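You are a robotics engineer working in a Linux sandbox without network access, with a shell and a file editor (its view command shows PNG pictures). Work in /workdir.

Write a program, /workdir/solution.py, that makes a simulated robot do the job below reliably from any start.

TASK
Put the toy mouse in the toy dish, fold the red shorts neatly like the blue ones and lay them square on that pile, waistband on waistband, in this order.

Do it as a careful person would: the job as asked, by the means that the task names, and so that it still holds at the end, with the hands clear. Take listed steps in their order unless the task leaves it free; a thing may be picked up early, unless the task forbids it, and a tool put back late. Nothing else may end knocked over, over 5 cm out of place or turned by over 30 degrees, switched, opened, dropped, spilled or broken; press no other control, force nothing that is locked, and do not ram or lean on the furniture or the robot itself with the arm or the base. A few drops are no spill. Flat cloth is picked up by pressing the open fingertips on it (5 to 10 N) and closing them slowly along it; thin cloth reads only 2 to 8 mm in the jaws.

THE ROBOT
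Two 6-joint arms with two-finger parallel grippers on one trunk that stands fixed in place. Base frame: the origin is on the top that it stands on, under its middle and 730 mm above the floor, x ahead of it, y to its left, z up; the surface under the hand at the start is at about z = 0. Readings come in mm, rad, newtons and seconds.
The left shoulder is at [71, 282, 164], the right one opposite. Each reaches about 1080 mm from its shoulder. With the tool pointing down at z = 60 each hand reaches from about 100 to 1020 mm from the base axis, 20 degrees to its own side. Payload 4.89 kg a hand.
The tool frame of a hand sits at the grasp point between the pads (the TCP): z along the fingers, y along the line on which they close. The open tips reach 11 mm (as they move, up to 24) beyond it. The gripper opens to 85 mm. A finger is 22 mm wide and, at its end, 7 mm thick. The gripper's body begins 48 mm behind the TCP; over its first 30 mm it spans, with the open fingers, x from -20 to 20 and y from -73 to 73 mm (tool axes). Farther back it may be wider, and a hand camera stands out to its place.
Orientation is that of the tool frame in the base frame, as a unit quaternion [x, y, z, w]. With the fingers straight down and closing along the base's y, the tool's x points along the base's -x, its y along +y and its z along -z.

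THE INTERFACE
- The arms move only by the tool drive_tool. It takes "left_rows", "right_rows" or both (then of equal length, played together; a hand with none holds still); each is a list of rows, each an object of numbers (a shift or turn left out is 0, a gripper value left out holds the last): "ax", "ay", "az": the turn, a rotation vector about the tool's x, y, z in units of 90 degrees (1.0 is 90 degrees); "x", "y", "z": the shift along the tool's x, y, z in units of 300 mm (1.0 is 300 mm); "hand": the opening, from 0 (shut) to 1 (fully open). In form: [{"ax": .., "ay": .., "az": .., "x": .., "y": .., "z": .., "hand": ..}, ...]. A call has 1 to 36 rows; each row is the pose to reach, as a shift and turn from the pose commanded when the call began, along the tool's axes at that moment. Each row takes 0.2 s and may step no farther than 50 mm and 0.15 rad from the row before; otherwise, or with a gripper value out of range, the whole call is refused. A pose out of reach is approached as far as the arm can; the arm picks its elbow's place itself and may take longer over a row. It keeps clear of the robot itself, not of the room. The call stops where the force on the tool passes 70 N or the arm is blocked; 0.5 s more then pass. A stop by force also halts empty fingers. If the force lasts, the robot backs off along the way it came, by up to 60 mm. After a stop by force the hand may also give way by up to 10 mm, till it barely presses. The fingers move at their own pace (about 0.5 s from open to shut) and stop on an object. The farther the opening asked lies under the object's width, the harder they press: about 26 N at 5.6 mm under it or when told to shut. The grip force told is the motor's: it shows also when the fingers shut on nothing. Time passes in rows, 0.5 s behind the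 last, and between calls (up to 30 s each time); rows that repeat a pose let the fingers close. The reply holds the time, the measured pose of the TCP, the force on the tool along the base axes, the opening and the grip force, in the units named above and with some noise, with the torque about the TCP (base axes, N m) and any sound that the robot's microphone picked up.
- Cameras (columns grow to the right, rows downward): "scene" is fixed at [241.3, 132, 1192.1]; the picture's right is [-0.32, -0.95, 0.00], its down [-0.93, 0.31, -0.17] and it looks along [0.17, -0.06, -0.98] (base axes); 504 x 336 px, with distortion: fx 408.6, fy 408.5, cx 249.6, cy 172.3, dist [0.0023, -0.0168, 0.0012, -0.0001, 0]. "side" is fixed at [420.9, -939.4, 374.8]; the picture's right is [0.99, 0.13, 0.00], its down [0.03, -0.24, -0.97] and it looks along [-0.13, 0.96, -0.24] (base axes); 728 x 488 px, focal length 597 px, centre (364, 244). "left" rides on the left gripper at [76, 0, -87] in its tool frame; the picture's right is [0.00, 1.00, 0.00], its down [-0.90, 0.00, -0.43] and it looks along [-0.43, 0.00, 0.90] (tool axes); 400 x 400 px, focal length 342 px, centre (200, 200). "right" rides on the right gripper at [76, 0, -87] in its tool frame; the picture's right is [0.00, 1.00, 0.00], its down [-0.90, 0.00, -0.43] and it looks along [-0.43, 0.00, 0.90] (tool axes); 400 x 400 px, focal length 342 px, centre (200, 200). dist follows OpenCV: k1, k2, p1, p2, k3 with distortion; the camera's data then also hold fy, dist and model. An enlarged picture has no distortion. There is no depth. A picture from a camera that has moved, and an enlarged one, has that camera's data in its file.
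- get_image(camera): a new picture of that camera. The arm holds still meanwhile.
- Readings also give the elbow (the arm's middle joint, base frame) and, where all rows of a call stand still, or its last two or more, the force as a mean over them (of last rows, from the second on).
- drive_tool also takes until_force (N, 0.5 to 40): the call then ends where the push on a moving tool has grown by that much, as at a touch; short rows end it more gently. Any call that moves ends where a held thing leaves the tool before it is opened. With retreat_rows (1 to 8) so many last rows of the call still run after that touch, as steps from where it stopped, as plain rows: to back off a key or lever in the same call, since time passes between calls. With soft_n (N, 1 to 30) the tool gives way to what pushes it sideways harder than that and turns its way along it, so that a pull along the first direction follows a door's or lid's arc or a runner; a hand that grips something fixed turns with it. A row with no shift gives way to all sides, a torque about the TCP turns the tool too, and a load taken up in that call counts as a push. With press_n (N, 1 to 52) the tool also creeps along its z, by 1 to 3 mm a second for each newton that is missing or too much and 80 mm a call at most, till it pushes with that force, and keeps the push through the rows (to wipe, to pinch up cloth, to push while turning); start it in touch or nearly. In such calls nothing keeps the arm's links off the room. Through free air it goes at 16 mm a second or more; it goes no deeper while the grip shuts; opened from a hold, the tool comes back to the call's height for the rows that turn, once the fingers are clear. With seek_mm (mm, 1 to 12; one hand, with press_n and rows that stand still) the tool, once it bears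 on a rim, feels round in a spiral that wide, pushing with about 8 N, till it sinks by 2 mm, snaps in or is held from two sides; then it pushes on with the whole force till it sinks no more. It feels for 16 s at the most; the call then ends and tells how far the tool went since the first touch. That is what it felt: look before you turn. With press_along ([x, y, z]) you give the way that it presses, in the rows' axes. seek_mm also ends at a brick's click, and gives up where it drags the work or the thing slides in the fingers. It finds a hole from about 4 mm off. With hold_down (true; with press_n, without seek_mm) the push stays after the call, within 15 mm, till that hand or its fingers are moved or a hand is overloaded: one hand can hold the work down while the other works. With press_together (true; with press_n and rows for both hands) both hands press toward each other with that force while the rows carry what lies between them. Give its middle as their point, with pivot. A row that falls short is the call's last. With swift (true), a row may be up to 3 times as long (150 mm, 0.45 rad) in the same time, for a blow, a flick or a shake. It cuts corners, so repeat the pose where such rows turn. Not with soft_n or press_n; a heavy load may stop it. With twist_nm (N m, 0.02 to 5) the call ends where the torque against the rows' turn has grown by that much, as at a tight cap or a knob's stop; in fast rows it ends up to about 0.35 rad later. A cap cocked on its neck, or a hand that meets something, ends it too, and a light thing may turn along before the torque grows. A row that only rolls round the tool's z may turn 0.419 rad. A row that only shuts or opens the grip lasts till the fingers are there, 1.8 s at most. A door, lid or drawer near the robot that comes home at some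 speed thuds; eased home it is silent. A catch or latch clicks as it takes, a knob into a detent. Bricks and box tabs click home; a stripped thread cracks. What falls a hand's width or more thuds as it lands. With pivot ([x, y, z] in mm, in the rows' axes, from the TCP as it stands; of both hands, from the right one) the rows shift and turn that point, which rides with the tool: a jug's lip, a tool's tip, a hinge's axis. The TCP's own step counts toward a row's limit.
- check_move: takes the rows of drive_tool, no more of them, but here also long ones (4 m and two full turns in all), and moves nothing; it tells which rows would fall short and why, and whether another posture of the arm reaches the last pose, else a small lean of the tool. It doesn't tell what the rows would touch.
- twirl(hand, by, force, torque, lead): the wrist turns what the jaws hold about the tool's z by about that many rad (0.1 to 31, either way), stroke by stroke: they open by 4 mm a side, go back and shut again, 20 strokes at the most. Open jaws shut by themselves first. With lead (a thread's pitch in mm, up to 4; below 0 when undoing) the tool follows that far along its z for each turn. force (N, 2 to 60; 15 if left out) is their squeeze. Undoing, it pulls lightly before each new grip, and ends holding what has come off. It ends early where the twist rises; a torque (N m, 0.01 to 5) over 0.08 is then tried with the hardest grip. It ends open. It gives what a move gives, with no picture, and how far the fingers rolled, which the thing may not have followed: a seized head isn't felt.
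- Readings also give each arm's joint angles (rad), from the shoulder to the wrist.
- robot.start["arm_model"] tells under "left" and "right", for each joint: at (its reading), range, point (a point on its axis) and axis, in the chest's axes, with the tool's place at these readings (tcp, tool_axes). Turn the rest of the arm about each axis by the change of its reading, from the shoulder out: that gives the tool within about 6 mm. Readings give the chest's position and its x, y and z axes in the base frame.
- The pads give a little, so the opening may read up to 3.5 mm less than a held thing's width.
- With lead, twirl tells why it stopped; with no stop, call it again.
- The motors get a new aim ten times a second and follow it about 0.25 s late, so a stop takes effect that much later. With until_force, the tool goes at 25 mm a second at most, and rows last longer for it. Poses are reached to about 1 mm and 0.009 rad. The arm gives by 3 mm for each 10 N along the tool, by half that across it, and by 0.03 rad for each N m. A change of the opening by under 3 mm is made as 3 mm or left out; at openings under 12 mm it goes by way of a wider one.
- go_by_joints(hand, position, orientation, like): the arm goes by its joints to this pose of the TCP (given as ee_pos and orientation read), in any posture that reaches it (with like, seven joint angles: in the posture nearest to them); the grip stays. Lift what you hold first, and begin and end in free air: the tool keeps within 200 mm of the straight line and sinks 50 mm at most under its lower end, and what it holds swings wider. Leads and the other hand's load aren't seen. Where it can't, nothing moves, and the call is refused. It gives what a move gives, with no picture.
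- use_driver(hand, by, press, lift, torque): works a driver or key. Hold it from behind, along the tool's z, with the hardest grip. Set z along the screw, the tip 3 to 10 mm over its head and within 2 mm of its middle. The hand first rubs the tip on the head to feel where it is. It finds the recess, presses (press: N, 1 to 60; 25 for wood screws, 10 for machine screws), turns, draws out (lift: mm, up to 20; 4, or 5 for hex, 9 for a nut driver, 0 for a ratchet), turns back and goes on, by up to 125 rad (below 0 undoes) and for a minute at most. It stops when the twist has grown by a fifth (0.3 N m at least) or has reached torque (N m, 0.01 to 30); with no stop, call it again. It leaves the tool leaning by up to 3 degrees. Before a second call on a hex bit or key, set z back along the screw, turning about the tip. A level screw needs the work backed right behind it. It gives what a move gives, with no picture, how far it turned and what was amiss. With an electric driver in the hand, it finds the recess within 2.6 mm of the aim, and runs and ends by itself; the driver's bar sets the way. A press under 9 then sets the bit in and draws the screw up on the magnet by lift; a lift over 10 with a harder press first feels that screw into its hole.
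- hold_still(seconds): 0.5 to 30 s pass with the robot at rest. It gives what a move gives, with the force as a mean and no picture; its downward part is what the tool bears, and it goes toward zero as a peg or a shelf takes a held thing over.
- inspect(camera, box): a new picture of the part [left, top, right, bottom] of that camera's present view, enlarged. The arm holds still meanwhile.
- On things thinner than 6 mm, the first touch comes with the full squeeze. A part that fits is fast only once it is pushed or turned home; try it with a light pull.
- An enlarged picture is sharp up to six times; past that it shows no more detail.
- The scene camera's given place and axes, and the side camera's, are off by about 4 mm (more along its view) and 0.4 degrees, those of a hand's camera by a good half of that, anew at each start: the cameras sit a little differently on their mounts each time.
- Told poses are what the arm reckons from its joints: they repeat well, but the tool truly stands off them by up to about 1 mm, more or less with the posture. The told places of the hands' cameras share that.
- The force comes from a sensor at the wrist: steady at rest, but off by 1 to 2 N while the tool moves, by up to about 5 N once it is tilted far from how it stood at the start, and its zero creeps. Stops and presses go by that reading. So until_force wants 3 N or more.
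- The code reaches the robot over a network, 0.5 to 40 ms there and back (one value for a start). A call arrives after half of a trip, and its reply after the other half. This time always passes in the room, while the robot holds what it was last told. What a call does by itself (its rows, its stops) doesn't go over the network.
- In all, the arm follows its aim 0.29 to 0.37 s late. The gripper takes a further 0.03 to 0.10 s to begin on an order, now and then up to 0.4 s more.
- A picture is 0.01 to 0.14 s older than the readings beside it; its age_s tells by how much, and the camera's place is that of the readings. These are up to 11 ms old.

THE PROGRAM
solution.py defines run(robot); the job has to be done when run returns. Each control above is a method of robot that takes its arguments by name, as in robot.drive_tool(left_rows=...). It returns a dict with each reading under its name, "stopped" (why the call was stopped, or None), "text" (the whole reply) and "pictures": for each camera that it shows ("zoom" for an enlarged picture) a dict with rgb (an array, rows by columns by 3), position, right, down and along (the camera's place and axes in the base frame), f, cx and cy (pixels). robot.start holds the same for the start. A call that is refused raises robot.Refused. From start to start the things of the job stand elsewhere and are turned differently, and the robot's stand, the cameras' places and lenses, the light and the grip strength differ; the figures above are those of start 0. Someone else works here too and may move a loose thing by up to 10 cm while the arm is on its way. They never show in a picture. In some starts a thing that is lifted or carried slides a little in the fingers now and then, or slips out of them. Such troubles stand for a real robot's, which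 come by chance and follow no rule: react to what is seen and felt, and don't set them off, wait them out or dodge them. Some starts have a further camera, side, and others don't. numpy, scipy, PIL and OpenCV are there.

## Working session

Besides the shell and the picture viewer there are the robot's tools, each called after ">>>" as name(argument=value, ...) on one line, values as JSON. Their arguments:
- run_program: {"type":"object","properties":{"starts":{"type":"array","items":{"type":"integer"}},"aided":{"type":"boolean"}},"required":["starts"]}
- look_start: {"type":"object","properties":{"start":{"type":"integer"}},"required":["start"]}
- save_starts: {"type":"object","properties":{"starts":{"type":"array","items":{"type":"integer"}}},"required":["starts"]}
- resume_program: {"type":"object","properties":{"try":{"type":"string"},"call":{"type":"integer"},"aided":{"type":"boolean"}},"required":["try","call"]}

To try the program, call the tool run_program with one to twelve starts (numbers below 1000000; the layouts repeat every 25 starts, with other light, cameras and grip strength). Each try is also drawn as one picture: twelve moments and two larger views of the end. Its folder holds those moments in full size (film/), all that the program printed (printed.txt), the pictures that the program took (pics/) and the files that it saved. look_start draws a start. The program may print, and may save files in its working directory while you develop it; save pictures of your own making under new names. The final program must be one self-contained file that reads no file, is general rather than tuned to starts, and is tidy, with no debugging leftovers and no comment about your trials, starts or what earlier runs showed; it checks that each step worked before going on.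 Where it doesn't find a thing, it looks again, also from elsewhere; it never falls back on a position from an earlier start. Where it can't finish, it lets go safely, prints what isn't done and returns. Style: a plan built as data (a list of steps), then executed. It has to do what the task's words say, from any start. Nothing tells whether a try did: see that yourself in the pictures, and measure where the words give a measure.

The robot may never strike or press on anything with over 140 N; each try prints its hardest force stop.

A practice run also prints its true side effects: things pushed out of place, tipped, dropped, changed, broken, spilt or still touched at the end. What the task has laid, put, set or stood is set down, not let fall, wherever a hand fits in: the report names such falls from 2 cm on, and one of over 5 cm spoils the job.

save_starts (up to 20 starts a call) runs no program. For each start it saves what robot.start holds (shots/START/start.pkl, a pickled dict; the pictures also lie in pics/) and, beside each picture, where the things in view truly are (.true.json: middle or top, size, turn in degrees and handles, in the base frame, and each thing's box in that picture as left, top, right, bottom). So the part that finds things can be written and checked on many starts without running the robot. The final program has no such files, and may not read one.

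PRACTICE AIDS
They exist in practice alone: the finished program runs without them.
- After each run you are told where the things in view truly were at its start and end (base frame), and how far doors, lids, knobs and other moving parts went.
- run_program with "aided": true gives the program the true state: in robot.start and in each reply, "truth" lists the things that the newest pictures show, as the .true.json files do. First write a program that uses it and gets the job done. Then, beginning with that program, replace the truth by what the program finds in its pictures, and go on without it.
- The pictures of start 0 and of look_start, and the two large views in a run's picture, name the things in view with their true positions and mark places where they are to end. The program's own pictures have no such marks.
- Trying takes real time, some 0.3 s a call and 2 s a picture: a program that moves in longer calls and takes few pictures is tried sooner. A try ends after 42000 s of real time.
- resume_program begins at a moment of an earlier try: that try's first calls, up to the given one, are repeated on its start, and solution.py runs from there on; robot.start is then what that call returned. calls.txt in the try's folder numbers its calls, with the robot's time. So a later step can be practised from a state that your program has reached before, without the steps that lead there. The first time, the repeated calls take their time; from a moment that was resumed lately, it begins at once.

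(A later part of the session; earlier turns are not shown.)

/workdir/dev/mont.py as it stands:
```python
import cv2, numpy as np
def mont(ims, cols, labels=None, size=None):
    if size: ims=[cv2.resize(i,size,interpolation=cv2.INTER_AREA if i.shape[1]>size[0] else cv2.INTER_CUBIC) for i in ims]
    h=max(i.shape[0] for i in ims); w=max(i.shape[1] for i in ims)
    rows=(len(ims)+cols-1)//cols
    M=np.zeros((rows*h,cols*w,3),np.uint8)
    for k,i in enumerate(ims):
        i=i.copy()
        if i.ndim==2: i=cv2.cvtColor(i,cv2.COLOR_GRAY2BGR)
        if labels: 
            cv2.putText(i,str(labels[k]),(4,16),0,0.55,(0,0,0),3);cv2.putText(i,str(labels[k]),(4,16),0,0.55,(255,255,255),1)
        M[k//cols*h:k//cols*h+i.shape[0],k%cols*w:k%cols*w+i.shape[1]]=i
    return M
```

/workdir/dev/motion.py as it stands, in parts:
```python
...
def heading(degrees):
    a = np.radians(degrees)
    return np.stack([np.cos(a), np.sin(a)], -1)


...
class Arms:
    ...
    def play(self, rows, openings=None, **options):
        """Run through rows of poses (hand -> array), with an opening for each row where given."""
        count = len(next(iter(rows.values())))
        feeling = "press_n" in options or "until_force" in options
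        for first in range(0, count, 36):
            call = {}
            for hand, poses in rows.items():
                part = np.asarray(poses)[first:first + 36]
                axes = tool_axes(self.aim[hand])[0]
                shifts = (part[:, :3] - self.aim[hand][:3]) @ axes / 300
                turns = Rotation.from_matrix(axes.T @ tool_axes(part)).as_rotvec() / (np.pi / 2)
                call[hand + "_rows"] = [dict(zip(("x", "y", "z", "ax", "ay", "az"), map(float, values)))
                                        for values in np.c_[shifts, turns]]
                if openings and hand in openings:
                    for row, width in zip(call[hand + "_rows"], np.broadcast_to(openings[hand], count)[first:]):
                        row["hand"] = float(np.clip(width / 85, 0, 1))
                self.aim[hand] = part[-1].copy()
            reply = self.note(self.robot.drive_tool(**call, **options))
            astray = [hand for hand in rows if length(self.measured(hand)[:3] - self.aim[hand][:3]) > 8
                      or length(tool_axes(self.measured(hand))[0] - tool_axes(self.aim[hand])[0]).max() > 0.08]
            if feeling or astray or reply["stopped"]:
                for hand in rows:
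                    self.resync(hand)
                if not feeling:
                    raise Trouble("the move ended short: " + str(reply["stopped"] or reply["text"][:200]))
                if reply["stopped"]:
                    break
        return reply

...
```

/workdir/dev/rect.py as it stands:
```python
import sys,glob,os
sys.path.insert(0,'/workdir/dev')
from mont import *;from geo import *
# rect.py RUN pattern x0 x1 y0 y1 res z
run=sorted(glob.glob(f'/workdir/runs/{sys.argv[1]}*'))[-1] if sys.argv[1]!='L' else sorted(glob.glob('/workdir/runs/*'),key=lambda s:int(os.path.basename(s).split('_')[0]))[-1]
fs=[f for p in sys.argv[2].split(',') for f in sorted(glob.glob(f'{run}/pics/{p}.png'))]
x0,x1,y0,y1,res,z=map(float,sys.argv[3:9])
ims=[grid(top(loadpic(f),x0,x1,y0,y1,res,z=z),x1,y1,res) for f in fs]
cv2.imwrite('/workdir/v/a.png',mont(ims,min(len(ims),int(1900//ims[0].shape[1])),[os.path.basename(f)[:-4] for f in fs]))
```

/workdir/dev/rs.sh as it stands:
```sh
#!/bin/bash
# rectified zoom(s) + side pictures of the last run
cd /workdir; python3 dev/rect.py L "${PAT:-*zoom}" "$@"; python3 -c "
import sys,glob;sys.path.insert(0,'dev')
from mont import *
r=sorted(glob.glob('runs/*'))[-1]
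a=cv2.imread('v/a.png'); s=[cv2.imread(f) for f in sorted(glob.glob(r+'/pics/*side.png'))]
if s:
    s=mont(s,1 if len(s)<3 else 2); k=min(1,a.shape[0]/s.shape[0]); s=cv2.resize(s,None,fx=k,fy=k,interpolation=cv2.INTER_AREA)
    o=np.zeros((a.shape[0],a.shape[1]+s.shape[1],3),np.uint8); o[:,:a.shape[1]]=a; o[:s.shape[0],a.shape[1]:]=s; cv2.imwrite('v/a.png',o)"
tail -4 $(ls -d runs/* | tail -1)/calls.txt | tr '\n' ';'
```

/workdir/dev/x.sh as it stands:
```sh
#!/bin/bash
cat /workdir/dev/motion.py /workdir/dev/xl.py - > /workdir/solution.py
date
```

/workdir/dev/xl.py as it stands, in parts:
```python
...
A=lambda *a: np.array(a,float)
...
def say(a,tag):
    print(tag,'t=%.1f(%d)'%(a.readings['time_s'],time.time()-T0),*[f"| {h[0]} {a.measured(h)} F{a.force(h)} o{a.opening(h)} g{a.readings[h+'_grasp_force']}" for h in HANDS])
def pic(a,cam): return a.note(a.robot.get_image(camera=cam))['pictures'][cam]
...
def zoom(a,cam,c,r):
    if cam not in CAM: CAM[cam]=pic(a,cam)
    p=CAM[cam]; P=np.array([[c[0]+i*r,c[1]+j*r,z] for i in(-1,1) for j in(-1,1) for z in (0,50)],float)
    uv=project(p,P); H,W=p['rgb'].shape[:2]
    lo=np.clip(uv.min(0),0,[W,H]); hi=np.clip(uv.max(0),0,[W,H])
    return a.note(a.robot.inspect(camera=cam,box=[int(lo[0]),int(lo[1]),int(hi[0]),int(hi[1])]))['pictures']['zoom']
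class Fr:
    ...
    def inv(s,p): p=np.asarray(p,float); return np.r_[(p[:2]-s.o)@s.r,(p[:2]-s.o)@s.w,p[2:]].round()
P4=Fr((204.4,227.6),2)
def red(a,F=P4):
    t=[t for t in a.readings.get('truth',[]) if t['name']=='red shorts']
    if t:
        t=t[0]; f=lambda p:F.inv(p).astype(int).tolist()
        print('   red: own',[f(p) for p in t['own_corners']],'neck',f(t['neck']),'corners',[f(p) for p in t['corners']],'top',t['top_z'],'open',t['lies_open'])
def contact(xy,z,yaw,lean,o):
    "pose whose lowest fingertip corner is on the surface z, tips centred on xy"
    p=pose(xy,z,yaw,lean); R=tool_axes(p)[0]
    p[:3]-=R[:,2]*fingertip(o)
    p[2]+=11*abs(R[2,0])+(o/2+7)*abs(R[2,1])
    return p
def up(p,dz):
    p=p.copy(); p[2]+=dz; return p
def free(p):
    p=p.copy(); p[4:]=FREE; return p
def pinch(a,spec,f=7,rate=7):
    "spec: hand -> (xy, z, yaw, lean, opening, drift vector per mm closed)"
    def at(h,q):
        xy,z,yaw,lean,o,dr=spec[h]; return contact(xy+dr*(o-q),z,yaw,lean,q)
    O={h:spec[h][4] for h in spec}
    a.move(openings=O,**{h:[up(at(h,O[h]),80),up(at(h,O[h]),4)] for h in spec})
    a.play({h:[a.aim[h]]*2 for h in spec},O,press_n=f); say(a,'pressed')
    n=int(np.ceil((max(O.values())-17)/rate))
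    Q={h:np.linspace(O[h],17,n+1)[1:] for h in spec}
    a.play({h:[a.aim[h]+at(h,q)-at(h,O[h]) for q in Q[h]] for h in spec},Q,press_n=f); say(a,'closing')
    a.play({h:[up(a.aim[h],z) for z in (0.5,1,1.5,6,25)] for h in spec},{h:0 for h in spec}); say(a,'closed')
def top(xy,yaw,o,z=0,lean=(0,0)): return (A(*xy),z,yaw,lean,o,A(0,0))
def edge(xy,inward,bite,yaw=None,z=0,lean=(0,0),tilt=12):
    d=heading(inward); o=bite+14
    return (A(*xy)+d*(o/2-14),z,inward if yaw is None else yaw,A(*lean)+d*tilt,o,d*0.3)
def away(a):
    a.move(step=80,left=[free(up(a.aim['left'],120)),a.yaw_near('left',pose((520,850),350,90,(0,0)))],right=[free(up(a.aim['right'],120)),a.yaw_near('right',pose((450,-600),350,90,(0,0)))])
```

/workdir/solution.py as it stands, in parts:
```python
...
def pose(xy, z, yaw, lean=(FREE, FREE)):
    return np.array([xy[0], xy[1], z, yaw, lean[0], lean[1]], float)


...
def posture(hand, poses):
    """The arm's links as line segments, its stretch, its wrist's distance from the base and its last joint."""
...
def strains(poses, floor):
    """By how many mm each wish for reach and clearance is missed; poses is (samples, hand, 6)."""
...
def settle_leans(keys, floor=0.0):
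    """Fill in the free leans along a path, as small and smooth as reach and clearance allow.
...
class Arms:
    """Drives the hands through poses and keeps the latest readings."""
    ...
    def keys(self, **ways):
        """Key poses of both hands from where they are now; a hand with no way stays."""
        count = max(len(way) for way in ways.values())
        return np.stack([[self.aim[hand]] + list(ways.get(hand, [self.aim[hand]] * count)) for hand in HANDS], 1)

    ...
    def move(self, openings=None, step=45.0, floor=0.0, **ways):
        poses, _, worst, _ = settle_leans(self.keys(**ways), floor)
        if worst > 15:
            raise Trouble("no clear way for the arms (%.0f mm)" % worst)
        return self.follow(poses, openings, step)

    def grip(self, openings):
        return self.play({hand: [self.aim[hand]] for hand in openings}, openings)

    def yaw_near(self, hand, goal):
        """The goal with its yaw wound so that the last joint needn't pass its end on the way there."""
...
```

>>> resume_program(try="008_start4", call=30, aided=true)

```text
start 4: the program ran to its end; ended at 101 s after 17 calls; force stops 0; side effects: none; picture: runs/019_start4/film.png
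truly, at the start (base frame, mm): toy mouse middle [399.0, 373.0, 45.0], turned 126.0 degrees; toy dish top [469.0, -388.0, 4.0], turned 86.0 degrees; red shorts middle [326.0, -19.0, 34.0], its own corners (two of the hem, then the upper outer ends) [[372.0, -13.0, 1.0], [321.0, 106.0, 1.0], [223.0, 70.0, 5.0], [247.0, -77.0, 2.0]], the middle of its top edge [281.0, 46.0, 1.0], 18% lying open; folded blue shorts middle [358.0, 372.0, 24.0], turned 2.0 degrees; folded blue shorts middle [372.0, 354.0, 8.0], turned 0.0 degrees; toy dish middle [469.0, -388.0, 15.0], turned 86.0 degrees
truly, at the end (base frame, mm): toy mouse middle [469.0, -387.0, 17.0], turned 86.0 degrees; toy dish top [469.0, -388.0, 4.0], turned 86.0 degrees; red shorts middle [358.0, 165.0, 20.0], its own corners (two of the hem, then the upper outer ends) [[522.0, 393.0, 36.0], [501.0, 393.0, 47.0], [403.0, -58.0, 30.0], [391.0, -61.0, 1.0]], the middle of its top edge [217.0, -54.0, 25.0], 49% lying open; toy dish middle [469.0, -388.0, 15.0], turned 86.0 degrees
pressed t=73.1(43) | l [215.8 -57.   13.3  89.9  -0.1  -0.1] F[-1.   1.3  5.7] o85.3 g0.3 | r [622.6 -72.1  25.5  89.9   0.1  -0.2] F[-2.1 -0.9  6.8] o40.0 g0.6
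closing t=76.9(132) | l [216.2 -57.8  26.7  89.9   0.    0. ] F[ 0.1 -0.5  7.6] o15.5 g1.6 | r [622.6 -72.1  27.4  89.9   0.2  -0.1] F[-0.6 -0.2  7.2] o16.8 g1.5
closed t=84.2(282) | l [216.  -57.   49.3  89.9   0.    0. ] F[-0.1 -0.3 -0.4] o4.8 g2.7 | r [622.1 -71.1  49.4  89.9   0.2  -0.1] F[-0.6  0.2 -0.2] o5.2 g13.2
up t=87.0(329) | l [203.7 -22.7 377.9  88.4   0.2   0.1] F[ 3.  -0.2 -1.4] o4.8 g2.1 | r [635.4 -36.2 377.8  88.3  -0.1  -0.1] F[-4.2  0.1 -1.1] o5.2 g13.8
   red: own [[-28, -267, 106], [-29, -236, 117], [429, -240, 188], [426, -298, 185]] neck [438, -280, 371] corners [[429, -236, 197], [-29, -227, 159], [-27, -286, 124], [427, -299, 194]] top 376.0 open 0.14
turned t=90.9(386) | l [577.3 368.3 376.9  -3.8  -0.1  -0.2] F[-0.6 -3.7 -2.1] o4.8 g2.1 | r [546.7 -62.6 377.2  -3.8   0.3   0.2] F[ 0.2  3.  -1.1] o4.8 g22.3
   red: own [[392, 142, 103], [421, 140, 119], [367, -313, 185], [311, -307, 183]] neck [329, -317, 371] corners [[367, 144, 133], [310, -307, 193], [370, -313, 194], [427, 139, 132]] top 375.0 open 0.14
laid t=94.8(461) | l [266.5 385.3  68.   -3.9  -2.1   0.2] F[ 1.  -1.1  0.1] o4.8 g3.3 | r [237.4 -38.8  38.   -3.8  -0.1   0.1] F[0.7 0.5 0.7] o4.8 g22.3
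   red: own [[323, 154, 36], [302, 155, 47], [188, -292, 30], [176, -295, 1]] neck [21, -282, 32] corners [[72, 174, 40], [20, -291, 18], [193, -299, 7], [323, 154, 36]] top 65.0 open 0.48
left off t=97.7(524) | l [265.3 386.4 157.6  -3.8  -3.5   0.7] F[-0.2 -0.1 -0.5] o30.0 g0.2 | r [237.4 -38.8  38.   -3.8  -0.1   0.1] F[0.6 0.2 0.6] o4.8 g21.4
   red: own [[323, 154, 36], [302, 155, 47], [189, -292, 30], [176, -295, 1]] neck [3, -282, 25] corners [[54, 169, 54], [3, -282, 25], [193, -299, 7], [323, 154, 36]] top 55.0 open 0.49
```

```bash
cd /workdir; tail -5 runs/019_start4/printed.txt; cat runs/019_start4/calls.txt | tail -20; ls runs/019_start4/pics; dev/rs.sh 100 650 -150 600 1 20
```

```text
   red: own [[392, 142, 103], [421, 140, 119], [367, -313, 185], [311, -307, 183]] neck [329, -317, 371] corners [[367, 144, 133], [310, -307, 193], [370, -313, 194], [427, 139, 132]] top 375.0 open 0.14
laid t=94.8(461) | l [266.5 385.3  68.   -3.9  -2.1   0.2] F[ 1.  -1.1  0.1] o4.8 g3.3 | r [237.4 -38.8  38.   -3.8  -0.1   0.1] F[0.7 0.5 0.7] o4.8 g22.3
   red: own [[323, 154, 36], [302, 155, 47], [188, -292, 30], [176, -295, 1]] neck [21, -282, 32] corners [[72, 174, 40], [20, -291, 18], [193, -299, 7], [323, 154, 36]] top 65.0 open 0.48
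left off t=97.7(524) | l [265.3 386.4 157.6  -3.8  -3.5   0.7] F[-0.2 -0.1 -0.5] o30.0 g0.2 | r [237.4 -38.8  38.   -3.8  -0.1   0.1] F[0.6 0.2 0.6] o4.8 g21.4
   red: own [[323, 154, 36], [302, 155, 47], [189, -292, 30], [176, -295, 1]] neck [3, -282, 25] corners [[54, 169, 54], [3, -282, 25], [193, -299, 7], [323, 154, 36]] top 55.0 open 0.49
28 60.5 s get_image
29 63.4 s drive_tool
30 66.8 s drive_tool
31 69.9 s drive_tool
32 72.1 s drive_tool
33 73.1 s drive_tool
34 76.9 s drive_tool
35 84.2 s drive_tool
36 87.0 s drive_tool
37 90.9 s drive_tool
38 90.9 s get_image
39 94.8 s drive_tool
40 96.7 s drive_tool
41 97.7 s drive_tool
42 97.7 s get_image
43 98.8 s drive_tool
44 101.4 s drive_tool
45 101.4 s get_image
46 101.4 s inspect
47 101.4 s get_image
056_side.json
056_side.png
061_side.json
061_side.png
064_scene.json
064_scene.png
065_zoom.json
065_zoom.png
066_side.json
066_side.png
44 101.4 s drive_tool;45 101.4 s get_image;46 101.4 s inspect;47 101.4 s get_image;
```

View /workdir/v/a.png

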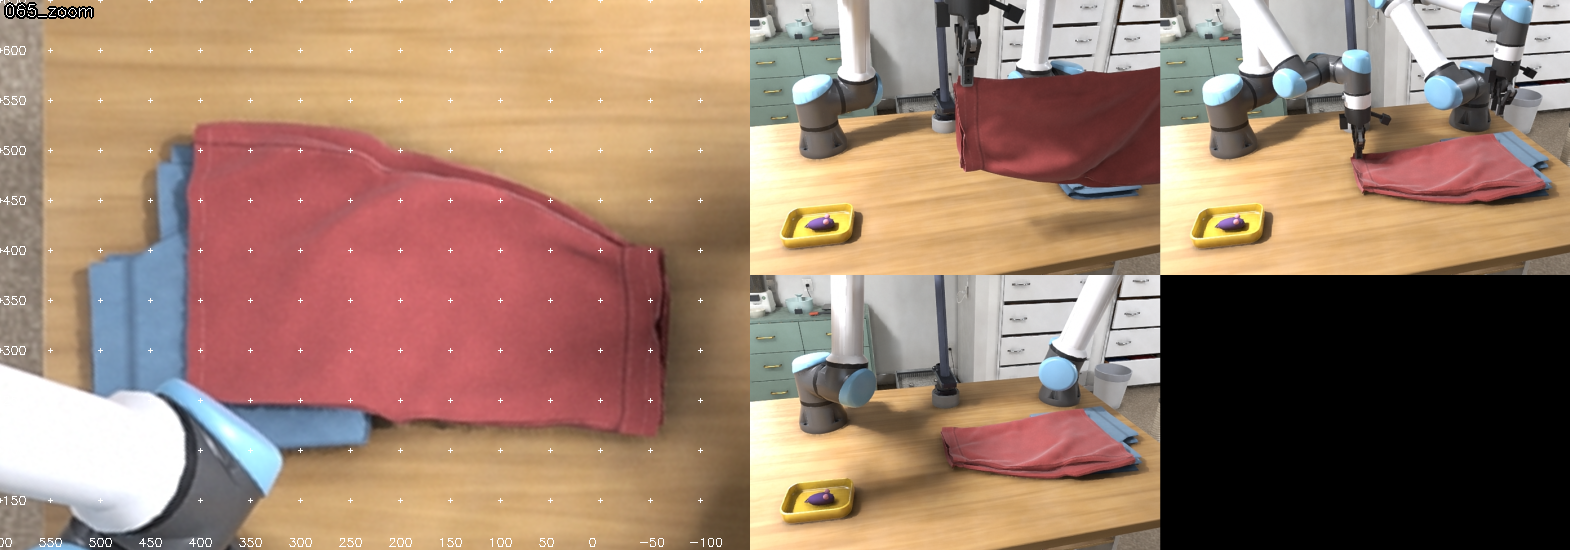

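```bash
cd /workdir; sed -i 's/for z in (0.5,1,1.5,6,25)/for z in (2.5,5,9,25)/' dev/xl.py
cat >> dev/xl.py <<'E'
def variant(robot):
    p=robot.start.get('pictures') or {}
    return {'scene':1,'zoom':2,'side':3}.get(next(iter(p),None),0)
E
dev/x.sh <<'E'
def run(robot):
    a=Arms(robot); F=P4; v=variant(robot); print('variant',v)
    PATH=[(0.1,110),(0.36,200),(0.56,160),(0.72,100),(0.9,95),(1,85)]
    def way(p0,r1,w1,turn):
        r0,w0=F.inv(p0)[:2]
        return [pose(F(r0+(r1-r0)*s,w0+(w1-w0)*s),z,p0[3]+turn*min(1,s/0.72)) for s,z in PATH]
    if v==0:
        g=edge(F(190,-274),162,36,yaw=-18)
        a.move(step=80,left=[a.yaw_near('left',pose(g[0],200,g[2]))])
        pinch(a,dict(left=g)); red(a)
        W=way(a.aim['left'],178,262,-140)
        W=way(a.aim['left'],178,262,-140)
        p,m,w,c=settle_leans(a.keys(left=W)); print('worst',w)
        if w>15: W=way(a.aim['left'],178,262,-100)
        a.move(left=W[:2],step=35); pic(a,'side'); a.move(left=W[2:4],step=35); pic(a,'side'); a.move(left=W[4:],step=35); say(a,'over')
        a.grip(dict(left=30))
    else:
        gl=edge(F(3,-264),22,36); gr=edge(F(190,-274),162,36)
        a.move(step=80,left=[a.yaw_near('left',pose(F(0,-200),200,22))],right=[a.yaw_near('right',pose(F(230,-300),200,162))])
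        pinch(a,dict(left=gl,right=gr)); red(a)
        L=way(a.aim['left'],20,262,140); R=way(a.aim['right'],180,262,-140)
        a.move(left=L[:2],right=R[:2],step=35); say(a,'mid'); pic(a,'side'); a.move(left=L[2:4],right=R[2:4],step=35); say(a,'limit'); pic(a,'side')
        a.grip(dict(right=30)); a.move(right=[free(a.aim['right']+A(40,-60,90,0,0,0))])
        a.move(left=L[4:],step=35); say(a,'over')
        a.grip(dict(left=30))
    away(a)
    zoom(a,'scene',F(150,100),220); red(a); pic(a,'side')
E
python3 - <<'E'
import sys;sys.path.insert(0,'/workdir')
from solution import *
F=P4
PATH=[(0.1,110),(0.36,200),(0.56,160),(0.72,100),(0.9,95),(1,85)]
def way(p0,r1,w1,turn):
    r0,w0=F.inv(p0)[:2]
    return [p0]+[pose(F(r0+(r1-r0)*s,w0+(w1-w0)*s),z,p0[3]+turn*min(1,s/0.72)) for s,z in PATH]
for yl in (22,202):
  for yr in (162,-18):
    gl=edge(F(3,-264),22,36,yaw=yl); gr=edge(F(190,-274),162,36,yaw=yr)
    L=way(contact(*gl[:5]),20,262,140); R=way(contact(*gr[:5]),180,262,-140)
    p,m,w,c=settle_leans(np.stack([L,R],1)[:5]); print(yl,yr,w,c,strains(p,np.zeros((len(p),2))).max(0), posture('left',p[:,0])[3][[0,-1]], posture('right',p[:,1])[3][[0,-1]])
for y in (162,-18):
    g=edge(F(190,-274),162,36,yaw=y); L=way(contact(*g[:5]),178,262,-140); print(y,posture('left',np.nan_to_num(L))[3])
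E
```

```text
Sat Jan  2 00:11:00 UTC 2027
22 162 0.9758886769859885 84.56003901912118 [0.  0.  1.  0.  0.  0.  0.  0.  0.  0.  0.  0.  0.6 0. ] [  8.  -86.9] [-43.6 122.2]
22 -18 402.6232943905644 162189.12486622034 [0.  0.  1.  0.  0.  0.  0.  0.  0.  0.  0.  0.  0.6 0. ] [  8.  -86.9] [136.4 -57.8]
202 162 296.9770618657851 88313.97361047918 [0.  0.  0.9 0.  0.  0.  0.  0.  0.  0.  0.  0.  0.  0.6] [-172.   93.] [-43.6 122. ]
202 -18 401.42343210174846 161229.23547715993 [0.  0.  1.2 0.  0.  0.  0.  0.  0.  0.  0.  0.  0.3 0. ] [-172.    93.8] [136.4 -58.2]
162 [-109.7  -88.1  -22.5   32.5   79.1   97.1  106.2]
-18 [  70.3   91.9  157.5 -147.5 -100.9  -82.9  -73.8]
```

```bash
cd /workdir; sed -i 's/g=edge(F(190,-274),162,36,yaw=-18)/g=edge(F(190,-274),162,36)/' solution.py
```

```text
(no output)
```

>>> resume_program(try="019_start4", call=45, aided=true)

```text
start 4: the program crashed; ended at 117 s after 8 calls; force stops 0; side effects: clean shorts is still touched; picture: runs/020_start4/film.png
truly, at the start (base frame, mm): toy mouse middle [399.0, 373.0, 45.0], turned 126.0 degrees; toy dish top [469.0, -388.0, 4.0], turned 86.0 degrees; red shorts middle [326.0, -19.0, 34.0], its own corners (two of the hem, then the upper outer ends) [[372.0, -13.0, 1.0], [321.0, 106.0, 1.0], [223.0, 70.0, 5.0], [247.0, -77.0, 2.0]], the middle of its top edge [281.0, 46.0, 1.0], 18% lying open; folded blue shorts middle [358.0, 372.0, 24.0], turned 2.0 degrees; folded blue shorts middle [372.0, 354.0, 8.0], turned 0.0 degrees; toy dish middle [469.0, -388.0, 15.0], turned 86.0 degrees
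truly, at the end (base frame, mm): toy mouse middle [469.0, -387.0, 17.0], turned 86.0 degrees; toy dish top [469.0, -388.0, 4.0], turned 86.0 degrees; red shorts middle [350.0, 287.0, 42.0], its own corners (two of the hem, then the upper outer ends) [[521.0, 393.0, 37.0], [501.0, 392.0, 47.0], [371.0, 358.0, 108.0], [352.0, 363.0, 76.0]], the middle of its top edge [231.0, 356.0, 106.0], 27% lying open; folded blue shorts middle [358.0, 372.0, 24.0], turned 2.0 degrees; folded blue shorts middle [372.0, 354.0, 8.0], turned 0.0 degrees
variant 1
pressed t=107.7(222) | l [223.8 -31.8  26.8  22.1  11.4   4.5] F[-1.5 -0.6  6.2] o50.4 g0.8 | r [396.4 -41.   25.8 162.2 -10.6   3.1] F[ 0.4 -2.7  8. ] o50.8 g1.7
closing t=109.9(243) | l [232.3 -28.8  27.1  22.1  11.9   4.9] F[-2.5 -0.9  7.4] o13.6 g2.0 | r [386.8 -37.5  26.9 162.1 -11.4   3.5] F[-0.8  0.3  8.3] o15.3 g2.4
closed t=111.3(258) | l [234.  -27.2  49.3  22.1  11.5   4.6] F[ 3.6 -0.3 -0.4] o6.0 g9.2 | r [385.1 -38.   48.6 161.9 -11.5   3.4] F[-4.   1.  -0.3] o6.0 g17.3
   red: own [[322, 154, 37], [302, 154, 47], [167, -289, 59], [164, -286, 22]] neck [24, -274, 52] corners [[53, 168, 54], [28, -285, 43], [163, -303, 29], [322, 154, 37]] top 59.0 open 0.47
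mid t=114.3(289) | l [231.  159.7 196.9  92.    6.5   2.2] F[ 9.8 -1.  -0.5] o5.2 g21.9 | r [378.4 155.2 195.4  92.6  -6.9   1.6] F[-10.2   0.3  -0.5] o6.0 g16.7
Traceback (most recent call last):
  File "solution.py", line 357, in run
    a.move(left=L[:2],right=R[:2],step=35); say(a,'mid'); pic(a,'side'); a.move(left=L[2:4],right=R[2:4],step=35); say(a,'limit'); pic(a,'side')
                                                                         ~~~~~~^^^^^^^^^^^^^^^^^^^^^^^^^^^^^^^^^^
  File "solution.py", line 262, in move
    return self.follow(poses, openings, step)
           ~~~~~~~~~~~^^^^^^^^^^^^^^^^^^^^^^^
  File "solution.py", line 256, in follow
    return self.play(rows, openings, **options) if rows else None
           ~~~~~~~~~^^^^^^^^^^^^^^^^^^^^^^^^^^^
  File "solution.py", line 236, in play
    raise Trouble("the move ended short: " + str(reply["stopped"] or reply["text"][:200]))
<run_path>.Trouble: the move ended short: time_s: 117.4
left_ee_pos: [224.0, 345.1, 97.5]
left_orientation: [-0.574, 0.8, 0.153, 0.084]
left_ft_force: [10.2, -1.3, -1.7]
left_moment: [-0.17, -0.4, -0.43]
left_opening: 5.6
left_grasp_force: 21
```

```bash
cd /workdir; dev/rs.sh 100 650 50 600 1 40
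```

```text
50 111.3 s drive_tool;51 114.3 s drive_tool;52 114.3 s get_image;53 117.4 s drive_tool;Traceback (most recent call last):
  File "/workdir/dev/rect.py", line 9, in <module>
    cv2.imwrite('/workdir/v/a.png',mont(ims,min(len(ims),int(1900//ims[0].shape[1])),[os.path.basename(f)[:-4] for f in fs]))
                                                                   ~~~^^^
IndexError: list index out of range
```

View /workdir/v/a.png

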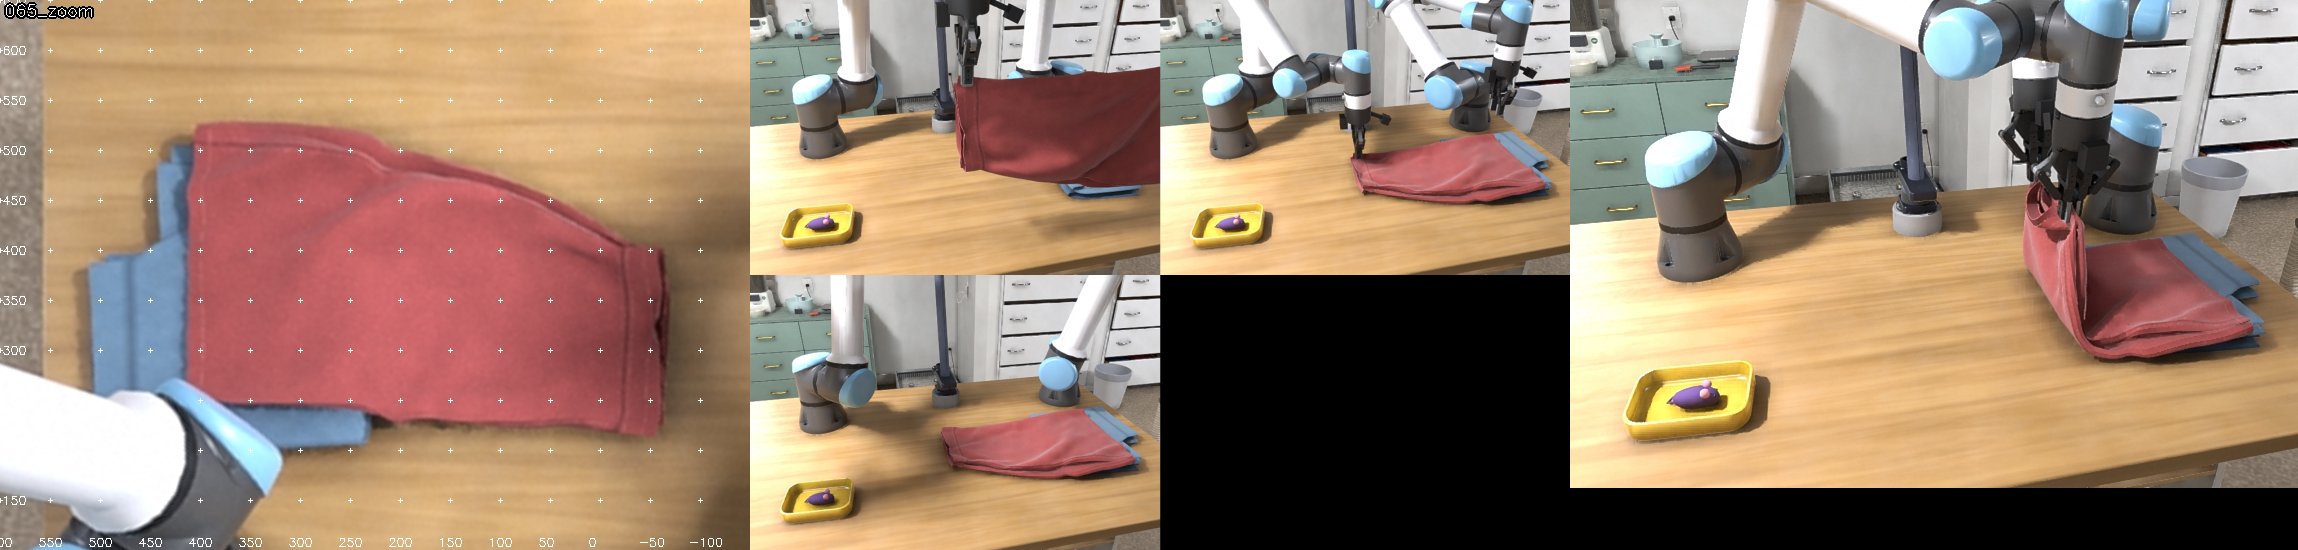

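```bash
cd /workdir; sed -i 's/self.aim\[hand\]\[:3\]) > 8/self.aim[hand][:3]) > 16/; s/\.max() > 0.08\]/.max() > 0.12]/' dev/motion.py
dev/x.sh <<'E'
def run(robot):
    a=Arms(robot); F=P4; say(a,'start'); pic(a,'side')
    a.move(right=[a.aim['right']+A(-6,0,0,0,0,0)])
    a.grip(dict(right=30)); a.move(right=[free(a.aim['right']+A(30,-40,90,0,0,0))]); say(a,'right off'); red(a); pic(a,'side')
    y=a.aim['left'][3]
    a.move(left=[pose(F(20,210),95,y),pose(F(20,262),85,y)],step=35); say(a,'over'); red(a); pic(a,'side')
    a.grip(dict(left=30))
    away(a)
    zoom(a,'scene',F(150,100),220); red(a); pic(a,'side')
E
sed -i 's/pose((520,850),350,90,(0,0))/pose((-250,800),350,200,(0,0))/; s/a.move(step=80,left=\[free(up(a.aim\[.left.\],120)),/a.move(step=80,left=[free(up(a.aim["left"],120)),pose((330,700),300,a.aim["left"][3]),/; s/right=\[free(up(a.aim\[.right.\],120)),/right=[free(up(a.aim["right"],120)),free(up(a.aim["right"],120)),/' dev/xl.py; git diff 2>/dev/null; python3 - <<'E'
s=open('/workdir/dev/xl.py').read()
i=s.index('def away'); j=s.index('def variant')
s=s[:i]+'''def away(a):
    a.move(step=80,left=[free(up(a.aim['left'],120)),a.yaw_near('left',pose((330,800),350,120,(0,0)))],right=[free(up(a.aim['right'],120)),a.yaw_near('right',pose((450,-600),350,90,(0,0)))])
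'''+s[j:]
open('/workdir/dev/xl.py','w').write(s)
E
```

```text
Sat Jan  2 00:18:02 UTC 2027
```

>>> resume_program(try="020_start4", call=53, aided=true)

```text
start 4: the program ran to its end; ended at 129 s after 12 calls; force stops 0; side effects: none; picture: runs/021_start4/film.png
truly, at the start (base frame, mm): toy mouse middle [399.0, 373.0, 45.0], turned 126.0 degrees; toy dish top [469.0, -388.0, 4.0], turned 86.0 degrees; red shorts middle [326.0, -19.0, 34.0], its own corners (two of the hem, then the upper outer ends) [[372.0, -13.0, 1.0], [321.0, 106.0, 1.0], [223.0, 70.0, 5.0], [247.0, -77.0, 2.0]], the middle of its top edge [281.0, 46.0, 1.0], 18% lying open; folded blue shorts middle [358.0, 372.0, 24.0], turned 2.0 degrees; folded blue shorts middle [372.0, 354.0, 8.0], turned 0.0 degrees; toy dish middle [469.0, -388.0, 15.0], turned 86.0 degrees
truly, at the end (base frame, mm): toy mouse middle [469.0, -387.0, 17.0], turned 86.0 degrees; toy dish top [469.0, -388.0, 4.0], turned 86.0 degrees; red shorts middle [338.0, 384.0, 39.0], its own corners (two of the hem, then the upper outer ends) [[522.0, 393.0, 36.0], [504.0, 392.0, 47.0], [349.0, 564.0, 1.0], [342.0, 552.0, 23.0]], the middle of its top edge [174.0, 540.0, 23.0], 33% lying open; toy dish middle [469.0, -388.0, 15.0], turned 86.0 degrees
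start t=117.4(117) | l [224.2 345.2  97.3 161.3  -2.4  20. ] F[10.2 -1.3 -1.7] o5.6 g21.6 | r [372.8 347.1  94.4  22.6 -17.4   5.4] F[-11.4   1.2   1. ] o6.4 g17.5
right off t=121.3(159) | l [221.7 345.4  96.9 161.7  -3.1  20. ] F[-0.8  0.1 -1. ] o4.8 g21.4 | r [399.9 306.  185.8  22.2 -13.4   4.6] F[-0.4  0.2 -0.6] o30.0 g0.2
   red: own [[322, 154, 37], [302, 154, 47], [175, 188, 34], [162, 168, 54]] neck [28, 127, 106] corners [[322, 154, 37], [29, 153, 96], [20, -39, 14], [295, -52, 21]] top 106.0 open 0.28
over t=123.2(178) | l [210.7 490.5  85.9 161.9 -21.1  20.5] F[-0.8  0.6 -1.8] o4.8 g21.4 | r [399.7 306.2 185.5  22.2 -13.5   4.4] F[-0.4  0.2 -0.8] o30.0 g0.1
   red: own [[323, 154, 36], [305, 155, 47], [152, 330, 1], [145, 319, 27]] neck [23, 274, 92] corners [[157, 329, 21], [24, 307, 78], [28, 31, 44], [322, 31, 49]] top 93.0 open 0.32
   red: own [[323, 154, 36], [305, 154, 47], [156, 331, 1], [149, 319, 23]] neck [-19, 313, 23] corners [[162, 329, 17], [-19, 313, 23], [29, 31, 44], [322, 31, 47]] top 66.0 open 0.33
```

```bash
cd /workdir; dev/rs.sh 100 650 50 600 1 40
```

```text
62 128.6 s drive_tool;63 128.6 s get_image;64 128.6 s inspect;65 128.6 s get_image;
```

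View /workdir/v/a.png

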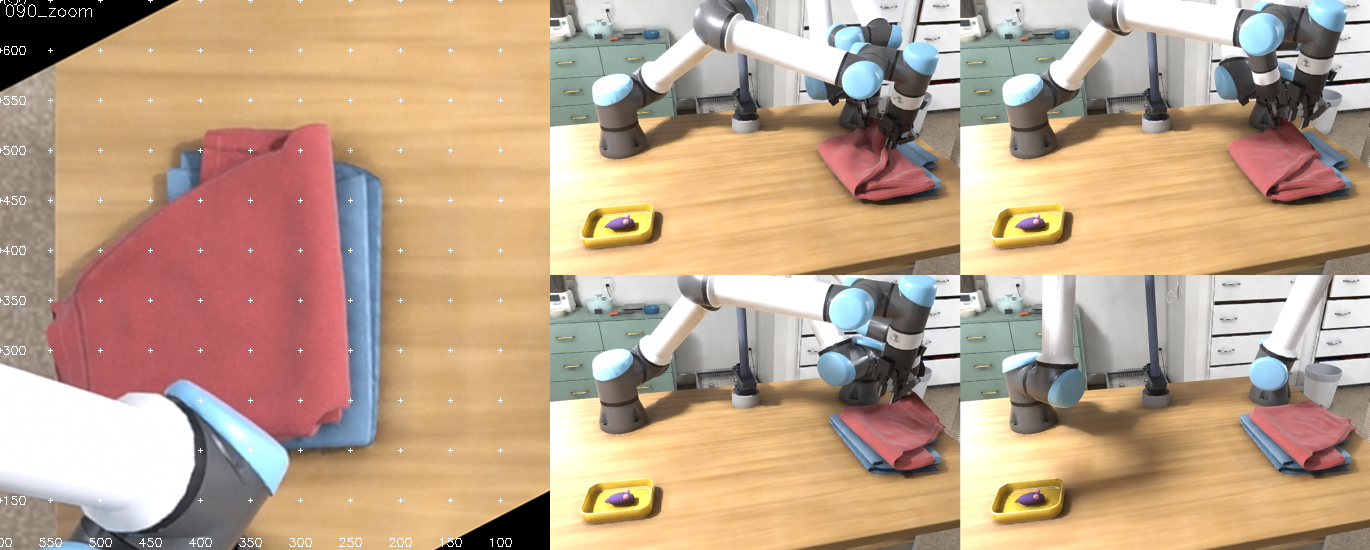

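```bash
cd /workdir; cat >> dev/xl.py <<'E'
def look(a,h,c,ang,z=430):
    "hand camera looks at c, facing ang"
    a.move(step=80,openings={h:85},**{h:[a.yaw_near(h,pose(A(*c)-heading(ang)*((z+50)*0.42-76),z,ang+90,(0,0)))]})
    return pic(a,h)
E
dev/x.sh <<'E'
def run(robot):
    a=Arms(robot); F=P4; v=variant(robot); print('variant',v)
    PATH=[(0.1,110),(0.36,200),(0.56,170),(0.75,120),(1,85)]
    def way(p0,r1,w1,turn):
        r0,w0=F.inv(p0)[:2]
        return [pose(F(r0+(r1-r0)*s,w0+(w1-w0)*s),z,p0[3]+turn*min(1,s/0.75)) for s,z in PATH]
    g,r1,turn=(edge(F(190,-274),162,36),170,-140) if v==1 else (edge(F(3,-264),22,36),35,140)
    a.move(step=80,left=[a.yaw_near('left',pose(g[0],200,g[2]))])
    pinch(a,dict(left=g)); red(a)
    W=way(a.aim['left'],r1,220,turn)
    a.move(left=W[:2],step=35); pic(a,'side'); a.move(left=W[2:4],step=35); pic(a,'side'); a.move(left=W[4:],step=35); say(a,'over'); red(a); pic(a,'side')
    a.grip(dict(left=30)); a.move(step=80,left=[free(up(a.aim['left'],120))])
    look(a,'left',F(160,130),-15); red(a); pic(a,'side')
E
cat > dev/rh.sh <<'E'
#!/bin/bash
PAT='0[1-9]*left,1*left' /workdir/dev/rs.sh "$@"
E
chmod +x dev/rh.sh
```

```text
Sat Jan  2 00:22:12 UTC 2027
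```

>>> resume_program(try="019_start4", call=45, aided=true)

```text
start 4: the program crashed; ended at 120 s after 13 calls; force stops 0; side effects: none; picture: runs/022_start4/film.png
truly, at the start (base frame, mm): toy mouse middle [399.0, 373.0, 45.0], turned 126.0 degrees; toy dish top [469.0, -388.0, 4.0], turned 86.0 degrees; red shorts middle [326.0, -19.0, 34.0], its own corners (two of the hem, then the upper outer ends) [[372.0, -13.0, 1.0], [321.0, 106.0, 1.0], [223.0, 70.0, 5.0], [247.0, -77.0, 2.0]], the middle of its top edge [281.0, 46.0, 1.0], 18% lying open; folded blue shorts middle [358.0, 372.0, 24.0], turned 2.0 degrees; folded blue shorts middle [372.0, 354.0, 8.0], turned 0.0 degrees; toy dish middle [469.0, -388.0, 15.0], turned 86.0 degrees
truly, at the end (base frame, mm): toy mouse middle [469.0, -387.0, 17.0], turned 86.0 degrees; toy dish top [469.0, -388.0, 4.0], turned 86.0 degrees; red shorts middle [358.0, 326.0, 45.0], its own corners (two of the hem, then the upper outer ends) [[524.0, 393.0, 35.0], [503.0, 394.0, 46.0], [395.0, 492.0, 38.0], [364.0, 475.0, 51.0]], the middle of its top edge [241.0, 381.0, 34.0], 27% lying open; folded blue shorts middle [358.0, 372.0, 24.0], turned 2.0 degrees; folded blue shorts middle [372.0, 354.0, 8.0], turned 0.0 degrees; toy dish middle [469.0, -388.0, 15.0], turned 86.0 degrees
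variant 1
pressed t=107.4(12) | l [398.8 -36.5  25.4 161.9 -10.4   3.6] F[2.8 1.  8.4] o51.2 g1.9 | r [ 449.6 -599.3  346.8   89.8   -0.1    0.2] F[-0.1  0.1  0.3] o29.5 g0.1
closing t=109.0(25) | l [390.1 -33.4  26.9 162.2 -11.1   3.7] F[1.5 0.7 8.8] o14.0 g1.4 | r [ 449.6 -599.3  346.8   89.8   -0.1    0.2] F[0.  0.2 0.1] o29.5 g0.1
closed t=110.5(39) | l [388.1 -32.5  48.4 162.2 -11.1   3.7] F[-0.7  1.  -1. ] o6.0 g10.8 | r [ 449.6 -599.3  346.7   89.8   -0.1    0.2] F[-0.4  0.2  0.2] o29.5 g0.0
   red: own [[323, 154, 36], [302, 155, 47], [166, -286, 59], [173, -288, 25]] neck [9, -284, 25] corners [[54, 169, 55], [9, -284, 25], [171, -298, 26], [323, 154, 36]] top 59.0 open 0.47
over t=117.8(104) | l [366.6 454.   83.2  22.   -3.2   1. ] F[ 0.2 -0.8 -0.4] o6.0 g9.9 | r [ 449.6 -599.2  346.7   89.8   -0.1    0.2] F[0.  0.2 0.2] o29.5 g0.1
   red: own [[324, 154, 35], [304, 156, 46], [166, 238, 95], [151, 239, 64]] neck [44, 152, 35] corners [[324, 154, 35], [55, 182, 52], [30, -21, 48], [314, -10, 42]] top 95.0 open 0.26
Traceback (most recent call last):
  File "solution.py", line 352, in run
    look(a,'left',F(160,130),-15); red(a); pic(a,'side')
    ~~~~^^^^^^^^^^^^^^^^^^^^^^^^^
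  File "solution.py", line 338, in look
    a.move(step=80,openings={h:85},**{h:[a.yaw_near(h,pose(A(*c)-heading(ang)*((z+50)*0.42-76),z,ang+90,(0,0)))]})
    ~~~~~~^^^^^^^^^^^^^^^^^^^^^^^^^^^^^^^^^^^^^^^^^^^^^^^^^^^^^^^^^^^^^^^^^^^^^^^^^^^^^^^^^^^^^^^^^^^^^^^^^^^^^^^^
  File "solution.py", line 261, in move
    raise Trouble("no clear way for the arms (%.0f mm)" % worst)
<run_path>.Trouble: no clear way for the arms (35 mm)
```

```bash
cd /workdir; dev/rh.sh 100 650 100 620 1 45
```

```text
55 117.8 s drive_tool;56 117.8 s get_image;57 118.8 s drive_tool;58 120.0 s drive_tool;Traceback (most recent call last):
  File "/workdir/dev/rect.py", line 9, in <module>
    cv2.imwrite('/workdir/v/a.png',mont(ims,min(len(ims),int(1900//ims[0].shape[1])),[os.path.basename(f)[:-4] for f in fs]))
                                                                   ~~~^^^
IndexError: list index out of range
```

View /workdir/v/a.png

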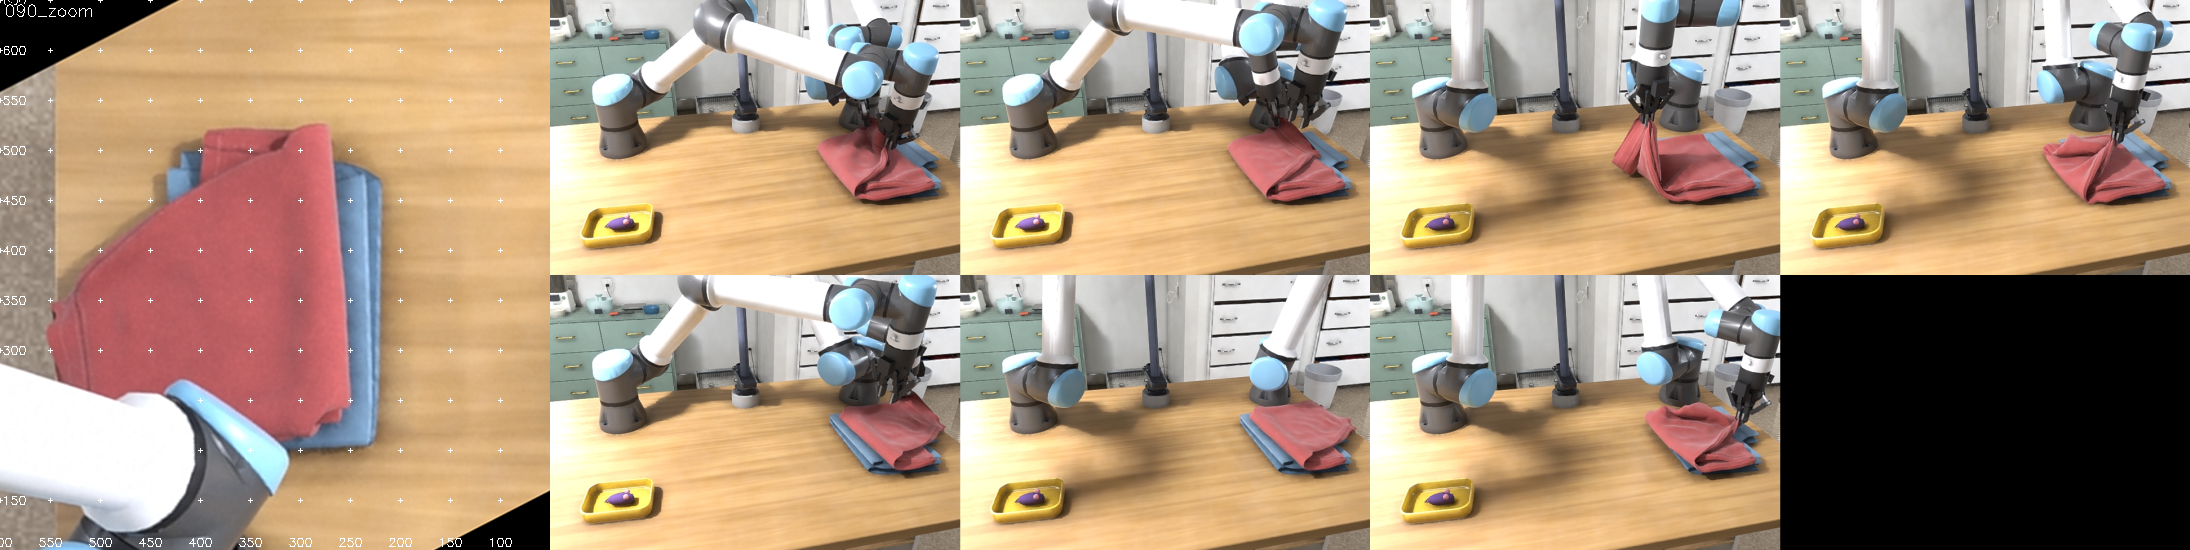

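```bash
cd /workdir; cp dev/x.sh /tmp/; python3 - <<'E'
s=open('/workdir/dev/xl.py').read()
open('/workdir/dev/xl.py','w').write(s)
E
sed -n '/^def run/,$p' runs/007_start4/solution.py; cat runs/007_start4/printed.txt; sed -n '/^def run/,$p' runs/008_start4/solution.py;  ls runs/005_start4/pics runs/006_start4/pics runs/007_start4/pics | grep png | tr '\n' ' '
python3 - <<'E'
import sys,glob;sys.path.insert(0,'dev')
from mont import *
import cv2
fs=sorted(glob.glob('runs/004_start4/pics/00[1-3]*zoom.png'))+sorted(glob.glob('runs/005_start4/pics/0[0-9][0-9]*zoom.png'))[:3]
print(fs)
ims=[cv2.resize(cv2.imread(f),(630,415)) for f in fs]
cv2.imwrite('v/a.png',mont(ims,3,[f[5:] for f in fs]))
E
```

```text
def run(robot):
    b=Bot(robot)
    b.move(left=[(A(400,0,300),down(90)),(A(300,250,300),down(90))],right=[(A(300,-500,300),down(90)),(A(300,-400,300),down(90))]); b.say('away')
    pinch(b,'left',A(219,12),0,pics=True)
    b.move(left=[(A(190,40,50),None),(A(190,170,60),None)]); b.red()
    b.zoom('scene',box([280,30],200))
    w=b.truth('red shorts')[0]['own_corners'][3]
    pinch(b,'right',A(w[0]+6,w[1]+6),0)
    b.move(left=[(A(250,120,300),down(0)),(A(350,140,580),down(0))],right=[(A(250,-120,300),down(0)),(A(350,-140,580),down(0))]); b.say('up')
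    b.zoom('side',box([350,0],300,0,620)); b.red()
    b.move(left=[(A(350,200,580),down(0))],right=[(A(350,-200,580),down(0))],until_force=4); b.say('w')
    b.zoom('side',box([350,0],300,0,620)); b.red()
away t=29.5(3) | l [302.9 250.1 300.5] F[ 0.  -0.4 -0.1] o50.4 g0.1 | r [ 299.6 -399.9  300.4] F[-0.3  0.2  0.1] o85.3 g0.1
pressed t=34.1(21) | l [219.3  10.8  30.6] F[-0.3  0.   6.9] o40.7 g0.5
closed t=36.7(47) | l [219.2  11.1  30. ] F[1.6 0.  6.7] o11.2 g21.4
   red: centre=[276, 41, 29] top_z=108 own_corners=[[363, -8, 1], [326, 173, 1], [222, 210, 5], [222, -51, 2]] neck=[274, 119, 2] lies_open=0.23
pressed t=43.0(97) | r [225.1 -45.1  27.2] F[-1.  -0.4  4. ] o40.0 g0.1
closed t=50.0(166) | r [226.4 -44.5  28. ] F[0.4 2.4 7. ] o7.1 g8.3
up t=53.5(190) | l [348.6 140.8 580.6] F[-0.4 -1.3 -2. ] o11.2 g22.2 | r [ 348.9 -138.9  577.3] F[-0.6  0.4 -1.1] o2.8 g22.2
   red: centre=[361, -1, 333] top_z=566 own_corners=[[394, -223, 104], [413, 119, 83], [370, 196, 542], [335, -146, 551]] neck=[296, 35, 517] lies_open=0.16
STOP stopped in row 1 (right hand): the force on the tool changed by as much as was asked; the commanded pose now lies on the row's line, as far along as the tool got
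w t=54.7(200) | l [349.3 144.4 580.3] F[-0.4 -2.2 -1.6] o11.2 g22.1 | r [ 349.2 -143.   577.5] F[ 0.1  2.5 -0.8] o2.8 g21.9
   red: centre=[359, 4, 333] top_z=565 own_corners=[[394, -206, 101], [378, 146, 78], [369, 199, 537], [336, -150, 551]] neck=[300, 35, 522] lies_open=0.14
def run(robot):
    b=Bot(robot)
    def both(x,z,y=-90,w=143): return (A(x,y+w,z),down(0)),(A(x,y-w,z),down(0))
    def go(*pts,**kw):
        l,r=zip(*[both(*p) for p in pts]); b.move(left=list(l),right=list(r),**kw)
    go((150,560)); b.say('near'); b.red()
    go((190,480),(560,110),(630,45)); b.say('laid'); b.red()
    b.pic('side')
    b.take(robot.drive_tool(left_rows=[{'hand':.4}],right_rows=[{'hand':.4}]))
    b.move(left=[(A(650,53,120),None),(A(500,500,350),None)],right=[(A(650,-233,120),None),(A(450,-650,350),None)]); b.say('away')
    b.zoom('scene',box([400,-70],300)); b.red(); print(b.truth('red shorts'))
    b.pic('side')
000_left.png 000_right.png 000_scene.png 000_side.png 005_left.png 013_scene.png 015_left.png 020_side.png 016_scene.png 017_zoom.png 021_left.png 023_left.png 028_right.png 030_right.png 033_side.png 034_zoom.png 038_zoom.png 019_left.png 022_left.png 024_scene.png 025_zoom.png 031_side.png 032_zoom.png 034_zoom.png ['runs/004_start4/pics/001_zoom.png', 'runs/004_start4/pics/002_zoom.png', 'runs/004_start4/pics/003_zoom.png']
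```

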